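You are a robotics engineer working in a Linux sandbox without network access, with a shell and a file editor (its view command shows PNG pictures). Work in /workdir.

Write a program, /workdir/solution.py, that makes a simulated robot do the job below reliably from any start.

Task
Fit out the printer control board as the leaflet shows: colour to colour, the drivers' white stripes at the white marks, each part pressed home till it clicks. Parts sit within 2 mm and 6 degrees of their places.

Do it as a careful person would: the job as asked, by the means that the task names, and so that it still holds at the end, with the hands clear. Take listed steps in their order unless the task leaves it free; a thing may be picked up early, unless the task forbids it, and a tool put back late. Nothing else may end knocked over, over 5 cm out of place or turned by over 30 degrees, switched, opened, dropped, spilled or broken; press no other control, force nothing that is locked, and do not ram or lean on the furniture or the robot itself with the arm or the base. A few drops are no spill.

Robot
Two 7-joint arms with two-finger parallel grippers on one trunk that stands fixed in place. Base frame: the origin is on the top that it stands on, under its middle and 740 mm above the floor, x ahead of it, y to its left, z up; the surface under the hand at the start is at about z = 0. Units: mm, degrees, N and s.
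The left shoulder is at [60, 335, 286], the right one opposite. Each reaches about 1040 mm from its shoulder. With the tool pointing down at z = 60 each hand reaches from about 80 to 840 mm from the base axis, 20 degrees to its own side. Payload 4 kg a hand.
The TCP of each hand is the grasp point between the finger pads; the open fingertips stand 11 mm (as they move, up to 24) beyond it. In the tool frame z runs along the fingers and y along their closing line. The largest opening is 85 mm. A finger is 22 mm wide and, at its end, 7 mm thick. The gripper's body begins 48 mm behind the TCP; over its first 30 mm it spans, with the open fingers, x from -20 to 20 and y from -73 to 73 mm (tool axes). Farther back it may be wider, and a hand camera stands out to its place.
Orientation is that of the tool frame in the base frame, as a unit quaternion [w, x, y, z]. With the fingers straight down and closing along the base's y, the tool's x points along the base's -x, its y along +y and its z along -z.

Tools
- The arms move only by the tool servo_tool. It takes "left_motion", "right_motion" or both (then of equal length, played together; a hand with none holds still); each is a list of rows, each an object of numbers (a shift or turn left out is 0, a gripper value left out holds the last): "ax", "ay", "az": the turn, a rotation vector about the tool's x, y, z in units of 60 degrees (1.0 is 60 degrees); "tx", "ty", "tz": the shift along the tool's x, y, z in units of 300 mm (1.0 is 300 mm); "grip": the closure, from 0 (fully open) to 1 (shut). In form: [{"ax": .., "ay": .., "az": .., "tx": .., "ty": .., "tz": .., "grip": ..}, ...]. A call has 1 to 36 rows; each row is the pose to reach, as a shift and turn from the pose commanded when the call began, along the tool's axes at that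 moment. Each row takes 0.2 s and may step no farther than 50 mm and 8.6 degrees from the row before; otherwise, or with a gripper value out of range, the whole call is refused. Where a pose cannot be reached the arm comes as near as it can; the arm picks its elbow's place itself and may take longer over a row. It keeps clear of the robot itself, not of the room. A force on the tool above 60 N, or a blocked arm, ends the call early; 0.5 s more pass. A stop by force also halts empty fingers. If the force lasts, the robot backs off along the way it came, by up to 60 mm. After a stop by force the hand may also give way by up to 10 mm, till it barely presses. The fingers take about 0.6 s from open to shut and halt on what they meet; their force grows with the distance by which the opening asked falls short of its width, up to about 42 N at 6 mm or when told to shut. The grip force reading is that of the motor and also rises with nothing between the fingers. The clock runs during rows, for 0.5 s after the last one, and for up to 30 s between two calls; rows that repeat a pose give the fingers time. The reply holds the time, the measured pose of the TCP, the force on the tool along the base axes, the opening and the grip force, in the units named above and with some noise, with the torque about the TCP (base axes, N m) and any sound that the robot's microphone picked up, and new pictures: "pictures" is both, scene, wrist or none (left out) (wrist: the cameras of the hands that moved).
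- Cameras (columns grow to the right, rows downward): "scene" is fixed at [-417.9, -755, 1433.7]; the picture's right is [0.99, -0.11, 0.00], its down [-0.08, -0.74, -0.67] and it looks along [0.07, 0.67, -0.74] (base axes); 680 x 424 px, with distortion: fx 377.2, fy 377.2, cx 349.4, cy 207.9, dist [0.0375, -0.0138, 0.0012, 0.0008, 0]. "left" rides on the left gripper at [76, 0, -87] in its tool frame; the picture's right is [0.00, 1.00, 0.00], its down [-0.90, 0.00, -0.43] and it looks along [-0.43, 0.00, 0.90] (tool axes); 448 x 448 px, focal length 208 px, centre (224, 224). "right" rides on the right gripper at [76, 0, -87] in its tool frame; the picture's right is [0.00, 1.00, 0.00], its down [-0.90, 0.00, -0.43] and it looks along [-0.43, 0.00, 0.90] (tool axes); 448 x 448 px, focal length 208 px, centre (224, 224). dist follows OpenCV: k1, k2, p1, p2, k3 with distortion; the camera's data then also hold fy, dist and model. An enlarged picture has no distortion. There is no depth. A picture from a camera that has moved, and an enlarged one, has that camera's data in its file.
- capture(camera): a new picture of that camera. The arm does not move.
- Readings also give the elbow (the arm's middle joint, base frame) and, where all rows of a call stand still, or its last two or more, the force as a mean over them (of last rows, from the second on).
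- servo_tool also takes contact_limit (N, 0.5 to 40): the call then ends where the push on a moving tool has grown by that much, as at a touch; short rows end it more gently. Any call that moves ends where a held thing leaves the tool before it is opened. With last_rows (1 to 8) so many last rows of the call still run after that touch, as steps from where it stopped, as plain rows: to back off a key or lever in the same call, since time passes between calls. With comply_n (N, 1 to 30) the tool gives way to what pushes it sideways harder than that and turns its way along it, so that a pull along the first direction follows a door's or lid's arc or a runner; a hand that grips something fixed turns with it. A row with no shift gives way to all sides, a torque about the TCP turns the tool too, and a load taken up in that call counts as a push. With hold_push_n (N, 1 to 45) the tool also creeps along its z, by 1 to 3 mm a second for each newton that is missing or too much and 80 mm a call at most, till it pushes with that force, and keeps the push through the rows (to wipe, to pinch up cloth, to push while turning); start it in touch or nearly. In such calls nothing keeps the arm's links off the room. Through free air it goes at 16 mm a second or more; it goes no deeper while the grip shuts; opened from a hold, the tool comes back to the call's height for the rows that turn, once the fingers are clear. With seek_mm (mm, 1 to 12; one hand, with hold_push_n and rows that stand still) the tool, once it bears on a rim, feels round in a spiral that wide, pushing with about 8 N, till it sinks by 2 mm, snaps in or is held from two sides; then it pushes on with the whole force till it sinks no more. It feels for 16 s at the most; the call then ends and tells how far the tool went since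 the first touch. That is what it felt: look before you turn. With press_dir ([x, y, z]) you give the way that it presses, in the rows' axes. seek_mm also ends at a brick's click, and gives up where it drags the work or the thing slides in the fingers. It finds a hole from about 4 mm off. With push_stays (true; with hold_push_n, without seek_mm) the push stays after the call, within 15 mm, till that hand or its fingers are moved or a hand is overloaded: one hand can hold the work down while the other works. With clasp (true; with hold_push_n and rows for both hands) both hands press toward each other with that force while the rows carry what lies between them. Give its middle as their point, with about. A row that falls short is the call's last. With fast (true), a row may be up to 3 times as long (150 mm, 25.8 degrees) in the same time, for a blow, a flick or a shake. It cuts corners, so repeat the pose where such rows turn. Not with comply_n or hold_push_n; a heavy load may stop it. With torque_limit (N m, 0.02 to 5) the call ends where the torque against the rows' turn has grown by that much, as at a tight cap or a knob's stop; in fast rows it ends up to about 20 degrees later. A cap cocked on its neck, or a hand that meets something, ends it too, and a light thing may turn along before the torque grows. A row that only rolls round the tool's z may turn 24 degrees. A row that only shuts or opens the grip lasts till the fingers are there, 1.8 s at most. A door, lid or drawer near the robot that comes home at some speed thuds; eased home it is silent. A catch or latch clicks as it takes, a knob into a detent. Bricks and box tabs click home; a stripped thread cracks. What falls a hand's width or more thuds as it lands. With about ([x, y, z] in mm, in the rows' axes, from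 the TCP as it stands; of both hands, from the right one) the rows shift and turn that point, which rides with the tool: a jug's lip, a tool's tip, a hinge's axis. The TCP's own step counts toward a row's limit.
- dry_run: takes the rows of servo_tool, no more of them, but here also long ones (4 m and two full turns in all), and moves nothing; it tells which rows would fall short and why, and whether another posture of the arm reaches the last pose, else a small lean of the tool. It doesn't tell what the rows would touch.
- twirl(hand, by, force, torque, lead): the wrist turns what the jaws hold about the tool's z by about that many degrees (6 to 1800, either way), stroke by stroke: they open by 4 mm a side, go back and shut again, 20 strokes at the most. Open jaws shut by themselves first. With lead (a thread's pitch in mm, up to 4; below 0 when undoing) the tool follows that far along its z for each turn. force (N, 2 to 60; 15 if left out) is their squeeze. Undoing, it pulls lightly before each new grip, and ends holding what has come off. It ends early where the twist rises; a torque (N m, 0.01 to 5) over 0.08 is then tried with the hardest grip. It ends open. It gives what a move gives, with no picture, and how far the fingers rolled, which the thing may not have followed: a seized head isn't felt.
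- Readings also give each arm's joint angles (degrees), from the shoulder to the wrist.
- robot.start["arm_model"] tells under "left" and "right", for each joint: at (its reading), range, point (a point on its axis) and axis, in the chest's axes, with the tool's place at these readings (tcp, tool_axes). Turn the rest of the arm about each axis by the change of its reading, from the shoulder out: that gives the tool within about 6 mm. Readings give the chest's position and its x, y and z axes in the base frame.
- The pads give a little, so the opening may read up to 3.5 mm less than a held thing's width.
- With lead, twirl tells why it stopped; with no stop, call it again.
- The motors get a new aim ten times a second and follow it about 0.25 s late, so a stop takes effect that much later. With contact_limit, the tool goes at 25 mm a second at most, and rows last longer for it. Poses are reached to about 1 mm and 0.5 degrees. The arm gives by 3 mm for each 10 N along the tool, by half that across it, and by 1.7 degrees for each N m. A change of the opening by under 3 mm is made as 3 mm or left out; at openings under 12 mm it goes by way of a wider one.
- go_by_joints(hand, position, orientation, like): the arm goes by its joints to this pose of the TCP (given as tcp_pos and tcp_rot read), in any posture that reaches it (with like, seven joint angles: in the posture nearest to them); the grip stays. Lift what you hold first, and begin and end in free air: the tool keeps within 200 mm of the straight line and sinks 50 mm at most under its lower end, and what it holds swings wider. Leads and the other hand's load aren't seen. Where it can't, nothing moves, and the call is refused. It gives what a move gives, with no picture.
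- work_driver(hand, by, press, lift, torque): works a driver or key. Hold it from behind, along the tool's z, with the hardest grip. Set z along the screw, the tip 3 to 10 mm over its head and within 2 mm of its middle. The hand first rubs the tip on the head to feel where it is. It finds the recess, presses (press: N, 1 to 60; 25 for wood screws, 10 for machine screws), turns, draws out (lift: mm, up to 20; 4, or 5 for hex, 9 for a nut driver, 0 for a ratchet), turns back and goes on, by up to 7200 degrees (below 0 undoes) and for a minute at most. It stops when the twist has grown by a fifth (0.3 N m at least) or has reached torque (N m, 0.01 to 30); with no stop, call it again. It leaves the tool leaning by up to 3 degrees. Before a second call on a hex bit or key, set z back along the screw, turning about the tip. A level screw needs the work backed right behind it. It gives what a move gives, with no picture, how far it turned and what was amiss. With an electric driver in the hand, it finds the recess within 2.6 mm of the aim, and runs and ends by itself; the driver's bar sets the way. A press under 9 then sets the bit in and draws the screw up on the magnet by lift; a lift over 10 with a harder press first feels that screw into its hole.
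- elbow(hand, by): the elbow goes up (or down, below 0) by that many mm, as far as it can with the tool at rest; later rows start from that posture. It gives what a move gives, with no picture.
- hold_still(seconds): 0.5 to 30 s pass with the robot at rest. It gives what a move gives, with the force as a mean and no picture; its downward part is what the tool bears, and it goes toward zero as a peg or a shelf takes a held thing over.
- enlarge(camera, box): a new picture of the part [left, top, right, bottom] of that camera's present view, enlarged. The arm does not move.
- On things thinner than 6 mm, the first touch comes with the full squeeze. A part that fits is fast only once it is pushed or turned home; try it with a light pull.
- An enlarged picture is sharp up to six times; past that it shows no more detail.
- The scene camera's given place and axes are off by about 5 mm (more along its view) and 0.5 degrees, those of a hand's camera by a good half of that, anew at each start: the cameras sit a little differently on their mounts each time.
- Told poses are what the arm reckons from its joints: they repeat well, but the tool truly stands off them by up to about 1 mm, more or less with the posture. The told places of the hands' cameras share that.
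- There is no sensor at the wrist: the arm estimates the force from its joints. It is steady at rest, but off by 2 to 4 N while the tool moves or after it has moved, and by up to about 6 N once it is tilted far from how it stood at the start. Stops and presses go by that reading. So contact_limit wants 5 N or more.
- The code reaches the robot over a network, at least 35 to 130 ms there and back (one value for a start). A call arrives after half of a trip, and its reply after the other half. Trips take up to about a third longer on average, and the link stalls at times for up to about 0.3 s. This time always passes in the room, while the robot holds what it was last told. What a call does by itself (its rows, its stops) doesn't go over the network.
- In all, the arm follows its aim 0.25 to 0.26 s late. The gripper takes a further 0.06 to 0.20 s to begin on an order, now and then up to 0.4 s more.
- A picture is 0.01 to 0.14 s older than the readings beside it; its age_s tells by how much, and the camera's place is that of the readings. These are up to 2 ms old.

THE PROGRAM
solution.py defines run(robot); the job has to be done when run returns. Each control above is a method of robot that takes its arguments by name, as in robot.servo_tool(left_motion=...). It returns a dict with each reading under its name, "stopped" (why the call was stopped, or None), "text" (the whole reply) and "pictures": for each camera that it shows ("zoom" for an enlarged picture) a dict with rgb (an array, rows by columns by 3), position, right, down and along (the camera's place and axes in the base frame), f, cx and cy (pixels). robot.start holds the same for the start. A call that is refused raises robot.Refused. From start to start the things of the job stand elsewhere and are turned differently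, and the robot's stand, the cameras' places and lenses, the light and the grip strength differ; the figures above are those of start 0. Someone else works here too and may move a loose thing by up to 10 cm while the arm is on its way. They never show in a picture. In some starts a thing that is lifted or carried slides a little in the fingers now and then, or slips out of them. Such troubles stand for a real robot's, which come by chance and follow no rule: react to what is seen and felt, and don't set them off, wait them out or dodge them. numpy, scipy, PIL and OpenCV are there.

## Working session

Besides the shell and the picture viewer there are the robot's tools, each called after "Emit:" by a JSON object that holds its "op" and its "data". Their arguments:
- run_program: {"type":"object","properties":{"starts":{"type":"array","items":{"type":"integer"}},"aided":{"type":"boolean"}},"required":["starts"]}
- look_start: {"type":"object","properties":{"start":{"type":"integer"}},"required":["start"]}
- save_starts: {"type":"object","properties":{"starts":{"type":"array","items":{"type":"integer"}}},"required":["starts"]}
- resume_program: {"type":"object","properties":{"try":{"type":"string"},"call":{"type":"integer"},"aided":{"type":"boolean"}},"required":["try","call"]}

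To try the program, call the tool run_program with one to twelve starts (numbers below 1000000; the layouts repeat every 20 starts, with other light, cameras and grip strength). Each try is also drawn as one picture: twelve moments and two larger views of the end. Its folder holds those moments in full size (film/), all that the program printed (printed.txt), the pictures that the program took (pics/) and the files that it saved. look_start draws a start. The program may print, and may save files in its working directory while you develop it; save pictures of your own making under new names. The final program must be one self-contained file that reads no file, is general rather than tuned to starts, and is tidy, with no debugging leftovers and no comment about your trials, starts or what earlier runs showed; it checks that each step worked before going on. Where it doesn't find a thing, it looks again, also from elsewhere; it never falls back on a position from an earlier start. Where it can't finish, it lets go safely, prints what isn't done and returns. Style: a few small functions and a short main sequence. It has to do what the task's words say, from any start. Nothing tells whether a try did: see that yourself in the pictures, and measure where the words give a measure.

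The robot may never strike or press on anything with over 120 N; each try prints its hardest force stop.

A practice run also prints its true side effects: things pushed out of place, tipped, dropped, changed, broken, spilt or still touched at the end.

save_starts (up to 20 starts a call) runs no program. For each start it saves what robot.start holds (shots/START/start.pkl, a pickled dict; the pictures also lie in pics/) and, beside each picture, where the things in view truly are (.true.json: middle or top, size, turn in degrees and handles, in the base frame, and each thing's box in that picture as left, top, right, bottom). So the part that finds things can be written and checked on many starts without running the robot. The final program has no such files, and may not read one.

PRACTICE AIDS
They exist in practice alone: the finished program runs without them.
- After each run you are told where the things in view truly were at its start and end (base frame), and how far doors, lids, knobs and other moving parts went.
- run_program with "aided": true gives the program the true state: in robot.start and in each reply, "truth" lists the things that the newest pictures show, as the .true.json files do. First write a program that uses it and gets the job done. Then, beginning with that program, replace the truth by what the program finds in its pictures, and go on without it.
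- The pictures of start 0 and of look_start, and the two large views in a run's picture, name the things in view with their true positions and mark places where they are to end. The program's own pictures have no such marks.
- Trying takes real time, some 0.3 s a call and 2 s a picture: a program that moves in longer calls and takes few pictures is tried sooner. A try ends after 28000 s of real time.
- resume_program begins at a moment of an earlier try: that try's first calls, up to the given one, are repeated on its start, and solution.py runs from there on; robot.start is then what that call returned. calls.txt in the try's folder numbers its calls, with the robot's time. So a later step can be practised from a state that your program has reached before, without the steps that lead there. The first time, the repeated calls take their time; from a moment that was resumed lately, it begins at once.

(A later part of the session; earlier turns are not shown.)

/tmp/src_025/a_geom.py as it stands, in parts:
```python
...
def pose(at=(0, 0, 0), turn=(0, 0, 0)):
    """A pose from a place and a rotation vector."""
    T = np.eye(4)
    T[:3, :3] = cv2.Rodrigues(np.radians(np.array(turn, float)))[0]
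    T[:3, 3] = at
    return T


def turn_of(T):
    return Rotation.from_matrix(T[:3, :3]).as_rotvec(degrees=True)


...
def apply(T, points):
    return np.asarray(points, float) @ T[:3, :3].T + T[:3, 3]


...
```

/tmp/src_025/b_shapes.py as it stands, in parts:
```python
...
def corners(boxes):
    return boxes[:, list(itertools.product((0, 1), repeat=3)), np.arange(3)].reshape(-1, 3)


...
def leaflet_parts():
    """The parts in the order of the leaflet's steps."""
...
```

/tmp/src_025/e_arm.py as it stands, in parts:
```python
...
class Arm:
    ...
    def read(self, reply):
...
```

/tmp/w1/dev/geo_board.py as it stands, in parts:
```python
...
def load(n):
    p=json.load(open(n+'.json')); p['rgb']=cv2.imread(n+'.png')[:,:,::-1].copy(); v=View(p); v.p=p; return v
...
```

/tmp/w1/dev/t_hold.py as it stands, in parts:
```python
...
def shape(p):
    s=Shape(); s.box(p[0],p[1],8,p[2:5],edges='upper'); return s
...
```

```bash
cd /workdir; sed -n '/== purple/,/== teal/p' runs/026_start46/log.txt | grep -v "try " | cut -c1-220 | head -150; grep -B25 -A12 "pop t 245.8" runs/026_start46/log.txt | cut -c1-200
```

```text
== purple radio module t 1002.8 real 1676
 plan left  final cost 0.20 axis 1 open+10 touch 0 start [ 290. -274.   35. -142.    0.    0.] goal [264. -34.  44.  90.   0.   0.] 0s
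  swing right [  1. 250. 450. 180.] True [ 31.  44. -49. 104.  42.  52.  81.]
  swing left [-69. 480. 260. 288.] True [-26.  -8.  -1.  87.  -0. 101.  -1.]
  locate 060_loc_purple_radio_module [ 4.6 -1.8  0.   0.   0.   0.3] match 0.79 like 0.80 twin 0.80
        TRUE [-0.4 -0.1  0.1] yaw 38 tilt 0/0
  tray [-1.2  0.7  0. ]
  lower -0.3 [-0.1 -0.3] 
  picked w 24.0 of 24.0
  held [ 0.  -0.1  0. ] [ 0.1 -1.5 -0.1] match 0.48 w 24.0
        TRUE [0.4 0.2 0.4] yaw -90 tilt 1/1
  board 061_aim True [-0.3  0.5 -0.1  0.2] match 0.65
  lower -0.5 [-0.1  0. ] 
  held [0.1 0.1 0.1] [0. 0. 0.] match 0.52 w 24.0
        TRUE [ 0.5  1.  -0.5] yaw -90 tilt 2/0
  board 062_aim True [0.1 0.2 0.1 0.1] match 0.54
  push 11 from 6.3 [1. 0. 1.] to 6.0 [-0.  2. 13.]  w 24.0
  push 28 from 6.0 [-0.  2. 13.] to 4.8 [-1.  2. 30.]  w 24.0
    MOVED printer control board [295.0, 30.0, 25.0] -90.0 0 -> [294.0, 31.0, 28.0] -90.0 1 t 1050.7 1052.3
    MOVED green stepper driver [323.0, 44.0, 22.0] -90.0 0 -> [323.0, 45.0, 25.0] -90.0 1 t 1050.7 1052.3
    MOVED blue stepper driver [323.0, 16.0, 22.0] -90.0 0 -> [322.0, 17.0, 25.0] -90.0 1 t 1050.7 1052.3
    MOVED yellow stepper driver [323.0, -12.0, 22.0] -90.0 0 -> [322.0, -11.0, 26.0] -90.0 1 t 1050.7 1052.3
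    MOVED green heat sink [322.0, 44.0, 33.0] 0.0 0 -> [322.0, 45.0, 36.0] 0.0 1 t 1050.7 1052.3
    MOVED blue heat sink [322.0, 16.0, 33.0] 0.0 0 -> [321.0, 17.0, 36.0] 0.0 1 t 1050.7 1052.3
    MOVED yellow heat sink [322.0, -12.0, 33.0] -90.0 0 -> [321.0, -11.0, 37.0] -90.0 1 t 1050.7 1052.3
    MOVED red fuse [265.0, 26.0, 27.0] -90.0 1 -> [264.0, 27.0, 30.0] -90.0 2 t 1050.7 1052.3
    MOVED blue fuse [265.0, 0.0, 26.0] -90.0 0 -> [265.0, 1.0, 30.0] -90.0 1 t 1050.7 1052.3
    HEARD snap t 1052.3
PLAY FAILED left [265.34 -33.01  52.2   89.99   0.06   1.49  -0.  ] [264.7  -31.4   47.9   90.16   0.16   1.3   -0.  ] [ 44.2  38.4 -22.2 112.2  24.1  32.7   7.5] [ -0.8  -1.  -11.4]
    MOVED printer control board [294.0, 31.0, 28.0] -90.0 1 -> [295.0, 31.0, 32.0] -90.0 4 t 1052.3 1054.0
    MOVED green stepper driver [323.0, 45.0, 25.0] -90.0 1 -> [323.0, 45.0, 28.0] -90.0 4 t 1052.3 1054.0
    MOVED blue stepper driver [322.0, 17.0, 25.0] -90.0 1 -> [323.0, 17.0, 30.0] -90.0 4 t 1052.3 1054.0
    MOVED yellow stepper driver [322.0, -11.0, 26.0] -90.0 1 -> [323.0, -11.0, 31.0] -90.0 4 t 1052.3 1054.0
    MOVED green heat sink [322.0, 45.0, 36.0] 0.0 1 -> [322.0, 46.0, 39.0] 0.0 4 t 1052.3 1054.0
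    MOVED blue heat sink [321.0, 17.0, 36.0] 0.0 1 -> [322.0, 18.0, 41.0] 0.0 4 t 1052.3 1054.0
    MOVED yellow heat sink [321.0, -11.0, 37.0] -90.0 1 -> [322.0, -10.0, 42.0] -89.0 4 t 1052.3 1054.0
    MOVED red fuse [264.0, 27.0, 30.0] -90.0 2 -> [265.0, 27.0, 34.0] -90.0 4 t 1052.3 1054.0
    MOVED blue fuse [265.0, 1.0, 30.0] -90.0 1 -> [266.0, 1.0, 34.0] -90.0 4 t 1052.3 1054.0
    MOVED orange terminal block [265.0, 59.0, 28.0] -90.0 1 -> [265.0, 59.0, 31.0] -90.0 4 t 1052.3 1054.0
  lower 0.4 [0.8 0.9] 
  held [0. 0. 0.] [0.  0.3 0. ] match 0.54 w 24.0
        TRUE [ 0.5  1.1 -0.4] yaw -90 tilt 1/0
  board 063_aim False [0. 0. 0. 0.] match 0.10
    MOVED printer control board [295.0, 31.0, 32.0] -90.0 4 -> [292.0, 26.0, 58.0] -89.0 19 t None 1055.8
    MOVED red stepper driver [323.0, 73.0, 26.0] -90.0 4 -> [320.0, 66.0, 41.0] -88.0 19 t None 1055.8
    MOVED green stepper driver [323.0, 45.0, 28.0] -90.0 4 -> [320.0, 39.0, 50.0] -89.0 19 t None 1055.8
    MOVED blue stepper driver [323.0, 17.0, 30.0] -90.0 4 -> [321.0, 13.0, 60.0] -89.0 19 t None 1055.8
    MOVED yellow stepper driver [323.0, -11.0, 31.0] -90.0 4 -> [321.0, -14.0, 69.0] -89.0 19 t None 1055.8
    MOVED red heat sink [322.0, 73.0, 37.0] 90.0 4 -> [319.0, 69.0, 52.0] 91.0 19 t None 1055.8
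    MOVED green heat sink [322.0, 46.0, 39.0] 0.0 4 -> [319.0, 43.0, 61.0] 1.0 19 t None 1055.8
    MOVED blue heat sink [322.0, 18.0, 41.0] 0.0 4 -> [320.0, 16.0, 70.0] 1.0 19 t None 1055.8
    MOVED yellow heat sink [322.0, -10.0, 42.0] -89.0 4 -> [320.0, -10.0, 79.0] -88.0 19 t None 1055.8
    MOVED red fuse [265.0, 27.0, 34.0] -90.0 4 -> [262.0, 23.0, 61.0] -89.0 19 t None 1055.8
    MOVED blue fuse [266.0, 1.0, 34.0] -90.0 4 -> [263.0, -2.0, 69.0] -89.0 19 t None 1055.8
    MOVED green terminal block [265.0, 95.0, 28.0] -90.0 4 -> [261.0, 86.0, 38.0] -89.0 19 t None 1055.8
    MOVED orange terminal block [265.0, 59.0, 31.0] -90.0 4 -> [262.0, 52.0, 49.0] -89.0 19 t None 1055.8
PLAY FAILED left [265.32 -33.13  95.17  90.03   0.09   1.2    0.  ] [264.6  -34.3   99.8   89.84   0.16   1.62  -0.  ] [ 41.3  32.9 -26.3 109.6  20.3  40.6  10.9] [ -0.8   0.2 -13.4]
SETBACK the left arm was stopped on its way t 1055.8
    MOVED printer control board [292.0, 26.0, 58.0] -89.0 19 -> [293.0, 15.0, 25.0] -89.0 0 t None 1060.5
    MOVED red stepper driver [320.0, 66.0, 41.0] -88.0 19 -> [320.0, 57.0, 22.0] -88.0 0 t None 1060.5
    MOVED green stepper driver [320.0, 39.0, 50.0] -89.0 19 -> [321.0, 29.0, 22.0] -89.0 0 t None 1060.5
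    MOVED blue stepper driver [321.0, 13.0, 60.0] -89.0 19 -> [321.0, 1.0, 22.0] -89.0 0 t None 1060.5
    MOVED yellow stepper driver [321.0, -14.0, 69.0] -89.0 19 -> [322.0, -27.0, 22.0] -89.0 0 t None 1060.5
    MOVED red heat sink [319.0, 69.0, 52.0] 91.0 19 -> [319.0, 57.0, 33.0] 91.0 0 t None 1060.5
    MOVED green heat sink [319.0, 43.0, 61.0] 1.0 19 -> [320.0, 29.0, 33.0] 2.0 0 t None 1060.5
    MOVED blue heat sink [320.0, 16.0, 70.0] 1.0 19 -> [320.0, 1.0, 33.0] 1.0 0 t None 1060.5
    MOVED yellow heat sink [320.0, -10.0, 79.0] -88.0 19 -> [321.0, -27.0, 33.0] -88.0 0 t None 1060.5
    MOVED red fuse [262.0, 23.0, 61.0] -89.0 19 -> [263.0, 10.0, 27.0] -89.0 1 t None 1060.5
    MOVED blue fuse [263.0, -2.0, 69.0] -89.0 19 -> [264.0, -16.0, 26.0] -89.0 0 t None 1060.5
    MOVED green terminal block [261.0, 86.0, 38.0] -89.0 19 -> [261.0, 78.0, 26.0] -89.0 0 t None 1060.5
    MOVED orange terminal block [262.0, 52.0, 49.0] -89.0 19 -> [262.0, 42.0, 26.0] -89.0 0 t None 1060.5
    HEARD pop t 1060.5
  lower 0.2 [ 0.3 -0.2] 
PLAY FAILED left [ 294.4  -272.8   230.   -141.57    0.05    1.2    -0.  ] [ 294.5  -272.9   137.   -141.57    0.12    1.05   -0.  ] [  73.2   55.    10.8   50.3   -8.    75.6 -103.3] [ 0.2 -1.4 -0.8]
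  swing left [ 25. 250. 450. 180.] True [  73.   57.   11.   54.   -8.   70. -103.]
  swing right [  8. 330. 260. 107.] True [ -2.  -8.  -1.  87.   0. 100.   2.]
identify 64 [(array([ 294., -273.,   12.]), [2, 2])] 1s missing []
    found purple radio module [ 294.2 -273.5   14.9] up [-0. -0.  1.] yaw 38
 plan left  final cost 0.22 axis 1 open+10 touch 0 start [ 295. -273.   35.   38.    0.    5.] goal [265. -32.  44.  90.   0.   5.] 0s
  swing right [  1. 250. 450. 180.] True [ -4.  20. -16. 111.   1.  70. -13.]
  swing left [-69. 480. 260. 107.] True [-21.  -8.   3.  87.   0. 100.  -1.]
  swing left [-69. 480. 260. 107.] True [76. 26. 11. 82. -5. 73. 77.]
SETBACK the left arm finds no way t 1102.3
 plan right final cost 0.55 axis 1 open+10 touch 0 start [ 297. -271.   36. -142.    0.  -10.] goal [265. -30.  45. -90.   0. -10.] 0s
  swing left [ 25. 250. 450. 180.] True [76. 26. 11. 82. -5. 73. 77.]
  swing right [ 15. 330. 260. 203.] True [ -2.  -8.  -1.  87.  -0. 100.   2.]
  locate 065_loc_purple_radio_module [-4.9  4.5  0.   0.   0.   2.1] match 0.04 like 0.06 twin 0.06
        TRUE [49.4 64.  -0.9] yaw 20 tilt 39/0
SETBACK the purple radio module is not where it was t 1115.3
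identify 66 [(array([ 294., -274.,   12.]), [2, 2])] 1s missing []
    found purple radio module [ 337.1 -208.8   13.5] up [0.   0.62 0.79] yaw 20
 plan right final cost 1.50 axis 0 open+10 touch 1 start [ 339. -213.   35.  110.    0.  -13.] goal [ 256.  -34.   43. -180.    0.   25.] 3s
  locate 067_loc_purple_radio_module [-0.3  0.1 -0.1  0.   0.1  0.2] match 0.76 like 0.84 twin 0.84
        TRUE [ 0.2 -0.2  0.5] yaw 20 tilt 39/38
  lower -1.3 [ 0.7 -0.4] 
  picked w 18.0 of 18.0
  held [-0.1 -0.2 -1. ] [-0.1  0.6  0.1] match 0.56 w 18.0
        TRUE [-0.4 -0.1  0.2] yaw 90 tilt 1/1
  board 068_aim False [0. 0. 0. 0.] match 0.10
  sight right 0.80 [292.98  14.61   0.   -88.72]
  held [0. 0. 0.] [ 0.   0.2 -0.1] match 0.53 w 18.0
        TRUE [-0.8  0.3  0.6] yaw 91 tilt 2/0
  board 069_aim True [0.1 0.  0.  0. ] match 0.76
    STOPPED stopped in row 4 (right hand): the held thing left the tool; the commanded pose is now the measured one t 1154.3
  lower -0.6 [-0.3  0. ] 
SETBACK the purple radio module slipped out t 1158.3
identify 70 [(array([256., -50.,  12.]), [2, 2])] 2s missing []
    found purple radio module [ 264.9 -102.6    6.9] up [-0.  0.  1.] yaw 87
 plan right final cost 2.14 axis 1 open+10 touch 1 start [ 265. -103.   32.  -93.    0.    0.] goal [264. -50.  49. -89.   0.   0.] 9s
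  locate 071_loc_purple_radio_module [ 0.6 -0.1  0.   0.   0.   0.2] match 0.81 like 0.83 twin 0.83
        TRUE [-0.1 -0.1  0.1] yaw 87 tilt 1/0
  tray [ 0.5 -1.1 -0.1]
  lower -1.4 [-0.3 -0.4] 
    STOPPED stopped in row 1 (right hand): the force on the tool passed its limit at 65 N (the readings are from after the stop); the commanded pose is now the measured one t 1190.0
PLAY FAILED right [ 265.5  -100.4    49.3   -92.43    0.4     0.41    0.  ] [ 264.8  -102.2    44.3   -93.      0.25   -0.07    0.  ] [ 18.8  36.7 -40.  131.1  52.   29.4 -13.9] [ 1.7 -1.5 -0.6]
SETBACK the fingers missed the purple radio module t 1193.6
 plan right final cost 2.16 axis 1 open+10 touch 1 start [ 265. -102.   32.   87.    0.    0.] goal [264. -50.  49. -89.   0.   0.] 8s
  locate 072_loc_purple_radio_module [-0.3 -2.2  0.   0.   0.  -0.6] match 0.64 like 0.77 twin 0.77
        TRUE [-0.2  0.4  0.1] yaw 87 tilt 0/0
  tray [ 0.6 -0.2  0.1]
  swing right [ 49. 330. 260.  38.] True [ -3.  60. -88. 128.  67.  70. 146.]
  lower -1.2 [ 0.2 -0.1] stop
SETBACK the fingers missed the purple radio module t 1239.0
 plan left  final cost 2.34 axis 1 open+10 touch 1 start [ 267. -102.   32.   86.    0.    0.] goal [264. -50.  49.  91.   0.   0.] 10s
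  swing right [  1. 250. 450. 180.] True [  48.   22.    1.  130.   -1.   28. -140.]
  swing left [-65. 474. 260. 151.] True [-23.  -8.   1.  87.   0. 100.  -1.]
  locate 073_loc_purple_radio_module [ 0.7 -1.2  0.   0.   0.   0.1] match 0.76 like 0.83 twin 0.83
        TRUE [-0.4 -0.2  0.1] yaw 86 tilt 0/0
  tray [-0.6  0.3  0.2]
  lower -1.3 [ 0.4 -0.9] 
  picked w 24.0 of 24.0
  held [-0.1 -0.1 -0.1] [ 0.  -0.3  0. ] match 0.55 w 24.0
        TRUE [ 0.8  0.9 -0.3] yaw 91 tilt 0/0
  board 074_aim True [-0.3  0.3  0.   0.1] match 0.72
  lower 0.1 [ 0.2 -0.2] 
  held [-0.1  0.   0. ] [0. 0. 0.] match 0.57 w 24.0
        TRUE [0.9 1.1 0.1] yaw 92 tilt 1/0
  board 075_aim True [-0.1  0.2  0.3  0.1] match 0.56
  push 11 from 6.2 [-2. -0. -0.] to 6.0 [-2.  2. 12.]  w 24.0
  push 28 from 6.0 [-2.  2. 12.] to 5.3 [-1.  2. 29.]  w 24.0
  lower 0.2 [-0.3 -0.1] 
  held [-0.1  0.   0. ] [ 0.  -0.8  0. ] match 0.51 w 24.0
        TRUE [0.3 0.9 0.5] yaw 92 tilt 0/1
  board 076_aim True [ 0.1 -0.3 -0.1  0.1] match 0.57
  push 14 from 6.4 [-1.  1. -0.] to 6.3 [-2.  3. 15.]  w 24.0
  push 28 from 6.3 [-2.  3. 15.] to 5.3 [-1.  2. 28.]  w 24.0
  lower 0.3 [0.5 0.4] 
  held [0. 0. 0.] [ 0.  -0.9  0. ] match 0.52 w 24.0
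        TRUE [0.5 0.3 0.4] yaw 92 tilt 1/1
  board 077_aim True [-0.3  0.1 -0.2  0. ] match 0.51
  board  True [ 0.5 -0.1 -0.3  0. ] match 0.81
  locate 005_loc_red_driver [-0.4  0.2  0.   0.   0.   0.4] match 0.76 like 0.71 twin 0.49
        TRUE [-0.2 -0.4 -0.6] yaw -90 tilt 0/0
  way round 006_way_red_driver False 0.71 0.49
  lower -3.4 [ 0.3 -0.2] stop
    HEARD snap t 207.4
  push 53 from 1.0 [0. 1. 1.] to -0.9 [-2. -4. 21.] clicked w 0.0
  board  True [-0.2 -0.1  0.   0. ] match 0.82
  way round 007_way_red_driver False 0.68 0.46
== green driver t 212.1 real 737
 plan right final cost 1.00 axis 1 open+10 touch 0 start [237. 218.  36. -90.   0.   0.] goal [323.  44.  45. -90.   0.   0.] 2s
  locate 008_loc_green_driver [-0.3  0.1  0.   0.   0.  -0.2] match 0.81 like 0.92 twin 0.61
        TRUE [-0.3 -0.3 -0.1] yaw -90 tilt 0/0
  lower 0.2 [ 0.1 -0.8] 
  picked w 20.4 of 20.3
  held [0.3 0.1 0.2] [-0.1 -0.6  0. ] match 0.72 w 20.4
        TRUE [ 0.2 -0.5  0. ] yaw -90 tilt 0/1
  board 009_aim True [0.  0.1 0.1 0. ] match 0.82
  lower 0.7 [0.4 0. ] 
  held [0. 0. 0.] [-0.1  0.2  0.1] match 0.64 w 20.4
        TRUE [-0.3 -0.1 -0.2] yaw -90 tilt 1/0
  board 010_aim True [-0.2  0.   0.1  0. ] match 0.73
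  push 11 from 1.2 [-4. -0.  6.] to 1.1 [-2. -1. 11.]  w 20.4
    HEARD snap t 243.8
  push 28 from 1.1 [-2. -1. 11.] to 0.6 [ 1.  1. 28.] clicked w 20.4
    HEARD pop t 245.8
PLAY FAILED right [322.9   44.    59.7  -90.4    0.24   0.73  -0.  ] [322.6   43.7   56.1  -90.49   0.08   0.73   0.  ] [ 34.8  43.  -30.4 103.2  30.9  41.6   7.6] [-0.5  0.4 -0.5]
  board  True [ 0.1  0.  -0.2  0. ] match 0.80
  locate 011_loc_green_driver [-0.3 -0.1  0.   0.   0.  -0.2] match 0.73 like 0.73 twin 0.51
        TRUE [ 0.2 -0.6 -0.6] yaw -90 tilt 0/0
  way round 012_way_green_driver False 0.73 0.51
  lower -3.3 [ 0.1 -0.4] stop
    HEARD snap t 262.6
  push 53 from 1.1 [-0.  1.  2.] to -0.5 [-2. -5. 24.] clicked w 0.0
  board  True [ 0.1 -0.1  0.1  0. ] match 0.81
  way round 013_way_green_driver False 0.59 0.37
== blue driver t 267.4 real 806
 plan right final cost 1.08 axis 1 open+10 touch 0 start [287. 296.  37. -90.   0.   5.] goal [323.  14.  46. -90.   0.   5.] 1s
```

```bash
cd /workdir; sed -n '/077_aim/,/== teal/p' runs/026_start46/log.txt | grep -v "try " | cut -c1-200 | head -40; awk '$2>1180 && $2<1196' runs/026_start46/calls.txt;  python3 - <<'E'
import cv2,numpy as np,glob
fs=[glob.glob(f'runs/026_start46/{n}_*.jpg')[0] for n in ('062','071','072','075')]
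ims=[cv2.resize(cv2.imread(f),(700,700)) for f in fs]
cv2.imwrite('dev/m.png',np.vstack([np.hstack(ims[:2]),np.hstack(ims[2:])]))
E
```

```text
  board 077_aim True [-0.3  0.1 -0.2  0. ] match 0.51
  push 17 from 6.3 [-1.  1.  1.] to 5.3 [-1.  2. 19.]  w 24.0
    HEARD snap t 1327.0
  push 28 from 5.3 [-1.  2. 19.] to 1.0 [-2. -0. 18.] clicked w 24.0
  board  True [0.2 0.  0.2 0. ] match 0.64
== teal fan bridge t 1334.3 real 1997
948 1181.1 s servo_tool
949 1181.2 s enlarge
950 1182.0 s dry_run
951 1183.4 s servo_tool
952 1186.2 s servo_tool
953 1188.1 s servo_tool
954 1189.0 s servo_tool
955 1190.0 s servo_tool
956 1191.5 s servo_tool
957 1192.4 s servo_tool
958 1193.6 s servo_tool
```

View /workdir/dev/m.png

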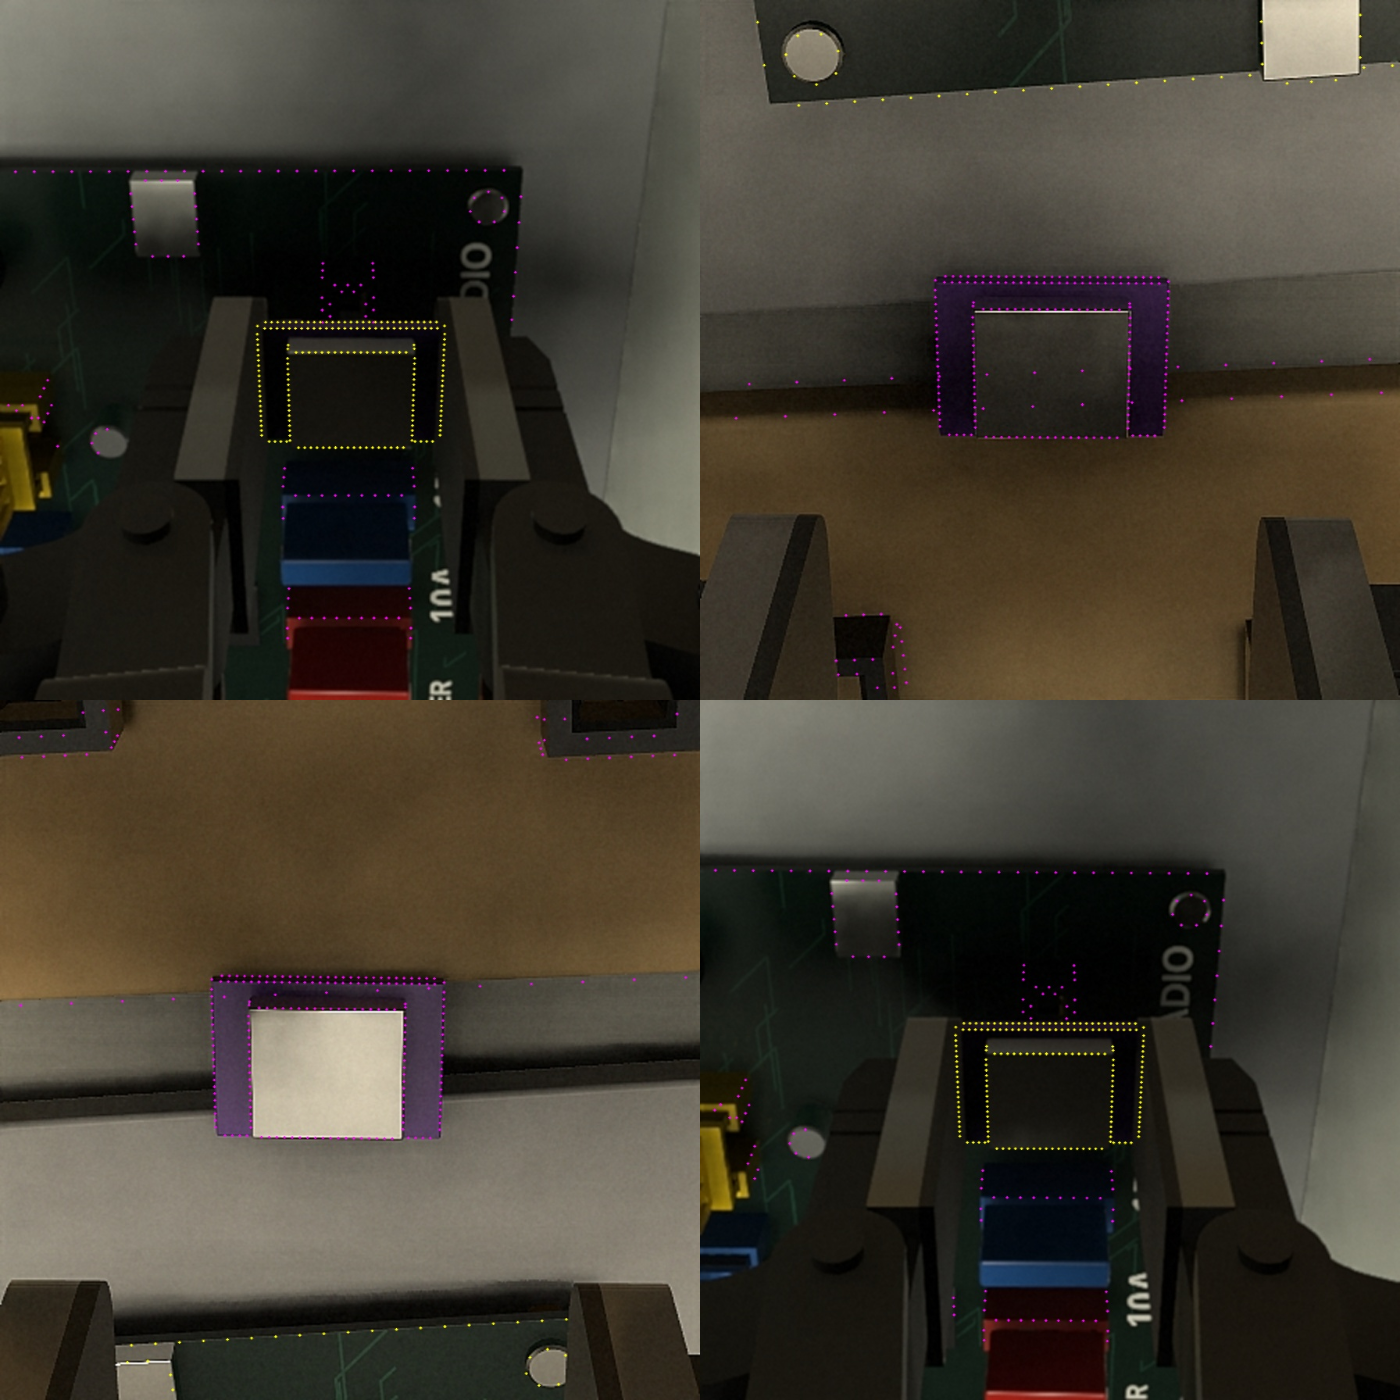

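```bash
cd /workdir; for a in 026_start38:421.3 026_start53:359.9 025_start34:388.3 025_start36:585.4; do echo "--- $a"; grep -B5 -A9 "t ${a#*:}" runs/${a%:*}/log.txt | grep -v "try \|swing" | cut -c1-170; done
```

```text
--- 026_start38:421.3
== red heatsink t 403.0 real 996
 plan left  final cost 0.26 axis 1 open+10 touch 0 start [316.  72.  35. 177.   0.   0.] goal [ 307. -176.   54.   86.    0.    0.] 2s
  locate 026_loc_red_heatsink [ 0.7 -0.4  0.   0.   0.   0. ] match 0.78 like 0.81 twin 0.81
        TRUE [-0.3  0.6  0. ] yaw -93 tilt 0/0
  lower 0.0 [-0.1 -0.4] 
SETBACK the fingers missed the red heatsink t 421.3
 plan left  final cost 0.26 axis 1 open+10 touch 0 start [316.  71.  35.  -3.   0.   0.] goal [ 307. -176.   54.   86.    0.    0.] 2s
  locate 027_loc_red_heatsink [-0.7 -2.1  0.   0.   0.  -6.5] match 0.00 like 0.00 twin 0.00
        TRUE [ 70.5 -13.3   0. ] yaw -92 tilt 0/0
SETBACK the red heatsink is not where it was t 429.1
identify 28 [(array([316.,  71.,  12.]), [2, 2])] 1s missing []
    found red heatsink [386.1  56.1  14. ] up [-0. -0.  1.] yaw 88
 plan left  final cost 0.26 axis 1 open+10 touch 0 start [386.  56.  35. -92.   0.   0.] goal [ 307. -176.   54.   86.    0.    0.] 3s
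  locate 029_loc_red_heatsink [ 0.2  0.   0.   0.   0.  -0.2] match 0.79 like 0.74 twin 0.74
--- 026_start53:359.9
    MOVED red heat sink [601.0, 427.0, 14.0] -19.0 0 -> [591.0, 437.0, 14.0] -20.0 0 t 356.6 357.8
    MOVED green heat sink [630.0, 409.0, 14.0] 126.0 0 -> [619.0, 419.0, 14.0] 126.0 0 t 356.6 357.8
    MOVED blue heat sink [537.0, 286.0, 14.0] -103.0 0 -> [526.0, 296.0, 14.0] -103.0 0 t 356.6 357.8
    MOVED yellow heat sink [613.0, 378.0, 14.0] 126.0 0 -> [602.0, 388.0, 14.0] 126.0 0 t 356.6 357.8
    MOVED driver parts board [540.0, 387.0, 7.0] -135.0 0 -> [529.0, 397.0, 7.0] -135.0 0 t 356.6 357.8
SETBACK the fingers missed the yellow driver t 359.9
 plan left  final cost 0.88 axis 1 open+10 touch 1 start [493. 376.  36.  45.   0.   0.] goal [366. 196.  46.  45.   0.   0.] 1s
  locate 021_loc_yellow_driver [ 0.  -8.4  0.   0.   0.  -0.4] match 0.10 like 0.17 twin 0.14
        TRUE [ 45.9 -52.4   0. ] yaw -139 tilt 0/0
SETBACK the yellow driver is not where it was t 367.6
--- 025_start34:388.3
 plan right final cost 0.26 axis 1 open+10 touch 0 start [ 406.  113.   35. -122.    0.    0.] goal [ 257. -105.   54.  163.    0.    0.] 2s
  locate 024_loc_red_heatsink [-0.3  0.2  0.   0.   0.  -0.2] match 0.79 like 0.80 twin 0.80
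        TRUE [0.3 0.3 0. ] yaw -122 tilt 0/0
  tray [ 0.  -0.6 -0.1]
  lower -0.5 [0.  0.3] 
SETBACK the fingers missed the red heatsink t 388.3
 plan left  final cost 0.46 axis 1 open+10 touch 0 start [406. 113.  35.  58.   0.   0.] goal [ 257. -105.   54.  -17.    0.    0.] 3s
  locate 025_loc_red_heatsink [ 9.5 -7.6  0.   0.   0.  -0.2] match 0.02 like 0.14 twin 0.14
        TRUE [-55.1  27.2   0. ] yaw -119 tilt 0/0
SETBACK the red heatsink is not where it was t 406.8
identify 26 [(array([406., 113.,  12.]), [2, 2])] 2s missing []
    found red heatsink [361.6 144.2  14. ] up [0. 0. 1.] yaw 61
--- 025_start36:585.4
== blue heatsink t 565.9 real 1206
 plan left  final cost 0.42 axis 1 open+10 touch 0 start [345. -11.  35. -98.   0.   5.] goal [ 309. -290.   55.   83.    0.    5.] 1s
  locate 035_loc_blue_heatsink [-0.1  0.1  0.   0.   0.   0.1] match 0.80 like 0.74 twin 0.74
        TRUE [ 0.4 -0.1  0. ] yaw 81 tilt 0/0
  lower -0.1 [-0.3  0.6] 
SETBACK the fingers missed the blue heatsink t 585.4
 plan left  final cost 0.42 axis 1 open+10 touch 0 start [346.  -7.  35.  82.   0.   5.] goal [ 309. -290.   55.   83.    0.    5.] 1s
  locate 036_loc_blue_heatsink [0. 0. 0. 0. 0. 0.] match 0.00 like 0.00 twin 0.00
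        TRUE [-54.6  -2.1   0. ] yaw 83 tilt 0/0
SETBACK the blue heatsink is not where it was t 592.5
identify 37 [(array([346.,  -9.,  12.]), [2, 2])] 3s missing []
```

```bash
cd /workdir; for a in 026_start40:750.2 026_start41:961.3 026_start40:858.4 026_start44:928.8 026_start55:681.4; do echo "--- $a"; grep -B5 -A5 "t ${a#*:}" runs/${a%:*}/log.txt | grep -v "try " | cut -c1-210; done
```

```text
--- 026_start40:750.2
  board 046_aim True [ 0.2 -0.3 -0.1  0. ] match 0.79
  push 11 from 1.7 [0. 0. 6.] to 1.6 [-1.  1. 11.]  w 20.3
    HEARD snap t 742.2
  push 28 from 1.8 [-1.  1. 11.] to 0.5 [-2.  1. 25.] clicked w 20.3
PLAY FAILED left [257.62  -9.24  91.98   1.12   0.    -0.     0.  ] [258.6   -9.2   91.8    0.8   -0.1    2.52  -0.  ] [ 106.    62.8   88.7  114.6  -65.3   80.5 -175. ] [ 0.6 -2.3 -1.2]
SETBACK the left arm was stopped on its way t 750.2
PLAY FAILED left [258.6   -9.2  230.     0.8   -0.1    2.52   0.  ] [258.7   -9.3   91.9    0.69  -0.1    2.64  -0.  ] [ 105.9   62.8   88.7  114.6  -65.3   80.5 -175. ] [ 0.6 -2.3 -1.2]
  swing left [-60. 396. 260.  61.] True [ 106.   63.   89.  115.  -65.   80. -175.]
  board  True [0.8 0.5 0.  0.1] match 0.72
  way round 047_way_green_terminal_block False 0.14 0.12
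== orange terminal block t 769.5 real 1301
--- 026_start41:961.3
  board 057_aim True [ 0.  -0.3  0.1  0. ] match 0.71
  push 11 from 4.4 [-0. -1.  1.] to 4.3 [-2. -1. 12.]  w 24.0
    HEARD snap t 946.2
  push 28 from 4.3 [-2. -1. 12.] to -0.2 [-0.  0. 10.] clicked w 24.0
PLAY FAILED right [ 277.59 -239.08   91.66   95.11   -0.     -0.      0.  ] [ 279.4  -236.3    93.9  -128.2    -0.09    7.43   -0.  ] [-38.   45.7 -86.4 145.   70.   48.  -49.1] [0.4 0.  0.2]
SETBACK the right arm was stopped on its way t 961.3
  swing right [ 24. 330. 260. 208.] True [-38.  46. -86. 145.  70.  48. -49.]
  board  True [-0.1 -0.1 -0.1  0. ] match 0.80
== teal fan bridge t 970.6 real 1543
 plan right final cost 0.04 axis 1 open+10 touch 0 start [ 368. -393.   32.  -90.    0.    0.] goal [ 330. -169.   65.  -85.    0.    0.] 0s
  locate 058_loc_teal_fan_bridge [2.4 0.  0.  0.  0.  1. ] match 0.70 like 0.68 twin 0.68
--- 026_start40:858.4
  way round 053_way_orange_terminal_block False 0.33 0.16
== purple radio module t 847.5 real 1390
 plan right final cost 0.86 axis 1 open+10 touch 1 start [ 307. -358.   35.   72.    0.   20.] goal [ 261. -132.   43.   92.    0.   20.] 1s
  locate 054_loc_purple_radio_module [ 0.2 -8.2  0.   0.   0.   0.4] match 0.18 like 0.18 twin 0.18
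        TRUE [ 1.7  0.6 -0.9] yaw -108 tilt 39/0
SETBACK the purple radio module is not where it was t 858.4
identify 55 [(array([ 305., -363.,   12.]), [2, 2])] 1s missing []
    found purple radio module [ 314.8 -365.5   14. ] up [-0.    0.63  0.78] yaw 72
 plan right final cost 1.57 axis 0 open+10 touch 1 start [ 319. -367.   35.  162.    0.  -14.] goal [ 270. -137.   43.    2.    0.   25.] 7s
  locate 056_loc_purple_radio_module [ 0.1 -0.1  0.   0.   0.1  0.1] match 0.80 like 0.89 twin 0.89
--- 026_start44:928.8
 plan left  final cost 1.25 axis 1 open+10 touch 0 start [ 214. -366.   35. -129.    0.  -15.] goal [ 226.  -77.   44. -167.    0.  -15.] 0s
  swing right [-54. 250. 450. 180.] True [ 39.  28. -11. 118.   9.  34.  47.]
  swing left [-77. 480. 260. 290.] True [-10.  -8.   2.  88.   0. 100.   1.]
  locate 058_loc_purple_radio_module [ 5.8  5.8  0.   0.   0.  -0.4] match 0.19 like 0.17 twin 0.17
        TRUE [-7.8 -5.4 -0.9] yaw 53 tilt 39/0
SETBACK the purple radio module is not where it was t 928.8
  swing left [ 10. 250. 450. 180.] True [ 62.  58.  -8.  58. -27.  55. -96.]
  swing right [-13. 330. 260. 179.] True [-51.  -8.   3.  87.   0. 100.   0.]
identify 59 [(array([ 211., -370.,   12.]), [2, 2])] 1s missing []
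    found purple radio module [ 201.9 -366.8   14. ] up [-0.    0.63  0.78] yaw -127
--- 026_start55:681.4
== red fuse t 672.9 real 1267
 plan left  final cost 5.91 axis 1 open+10 touch 1 start [ 221. -471.   34.  -90.    0.  -40.] goal [ 249. -253.   38.   84.    0.   50.] 5s
  locate 040_loc_red_fuse [ 0.   0.3  0.4 -0.4  0.   0. ] match 0.80 like 0.80 twin 0.65
        TRUE [ 0.  -0.5  0.5] yaw -87 tilt 90/90
  tray [-0.4 -0.2 -0.1]
SETBACK the fingers have no room at the red fuse t 681.4
 plan right REST  cost 3.73 axis 1 open+10 touch 1 start [ 221. -482.   34.   91.    0.  -10.] goal [320. -39.  34.   0.   0. -10.] 7s
  swing left [ -7. 250. 450. 180.] True [ 60.  62. -24.  60.   6.  35.  34.]
  swing right [-40. 330. 260. 154.] True [-74.  -8.   2.  87.   0. 100.   1.]
  locate 041_loc_red_fuse [ 0.   0.  -0.4 -0.1  0.   0. ] match 0.62 like 0.73 twin 0.60
        TRUE [ 0.  -0.2  0.5] yaw -87 tilt 90/90
```

```bash
cd /workdir; python3 - <<'E'
exec(open('dev/load.py').read())
for part in leaflet_parts()[3:]:
    o=[]
    for rest in part.rests:
        points = apply(rest @ pose(-part.middle), corners(part.shape.boxes)); low = points[:, 2].min()
        o.append((turn_of(rest).round().tolist(), round(np.ptp(points[points[:, 2] < low + 0.2, :2], axis=0).min(),1)))
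    print(part.name,[(a,float(b)) for a,b in o])
E
```

```text
yellow driver [([0.0, 0.0, 0.0], 13.5), ([180.0, 0.0, 0.0], 15.2), ([90.0, 0.0, 0.0], 4.1), ([-90.0, -0.0, -0.0], 4.1), ([0.0, 90.0, 0.0], 4.1), ([-0.0, -90.0, -0.0], 4.1)]
red heatsink [([0.0, 0.0, 0.0], 13.0), ([180.0, 0.0, 0.0], 13.0), ([90.0, 0.0, 0.0], 12.0)]
green heatsink [([0.0, 0.0, 0.0], 13.0), ([180.0, 0.0, 0.0], 13.0), ([90.0, 0.0, 0.0], 12.0)]
blue heatsink [([0.0, 0.0, 0.0], 13.0), ([180.0, 0.0, 0.0], 13.0), ([90.0, 0.0, 0.0], 12.0)]
yellow heatsink [([0.0, 0.0, 0.0], 13.0), ([180.0, 0.0, 0.0], 13.0), ([90.0, 0.0, 0.0], 12.0)]
red fuse [([0.0, 0.0, 0.0], 0.8), ([180.0, 0.0, 0.0], 5.0), ([90.0, 0.0, 0.0], 5.0), ([0.0, 90.0, 0.0], 12.5)]
blue fuse [([0.0, 0.0, 0.0], 0.8), ([180.0, 0.0, 0.0], 5.0), ([90.0, 0.0, 0.0], 5.0), ([0.0, 90.0, 0.0], 12.5)]
green terminal block [([0.0, 0.0, 0.0], 7.0), ([180.0, 0.0, 0.0], 13.0), ([90.0, 0.0, 0.0], 12.0), ([-90.0, -0.0, -0.0], 12.0), ([0.0, 90.0, 0.0], 13.0), ([-0.0, -90.0, -0.0], 13.0)]
orange terminal block [([0.0, 0.0, 0.0], 7.0), ([180.0, 0.0, 0.0], 13.0), ([90.0, 0.0, 0.0], 12.0), ([-90.0, -0.0, -0.0], 12.0), ([0.0, 90.0, 0.0], 13.0), ([-0.0, -90.0, -0.0], 13.0)]
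purple radio module [([0.0, 0.0, 0.0], 3.0), ([180.0, 0.0, 0.0], 15.0), ([41.0, 0.0, 0.0], 13.8), ([0.0, 66.0, 0.0], 9.8)]
teal fan bridge [([0.0, 0.0, 0.0], 44.0)]
```

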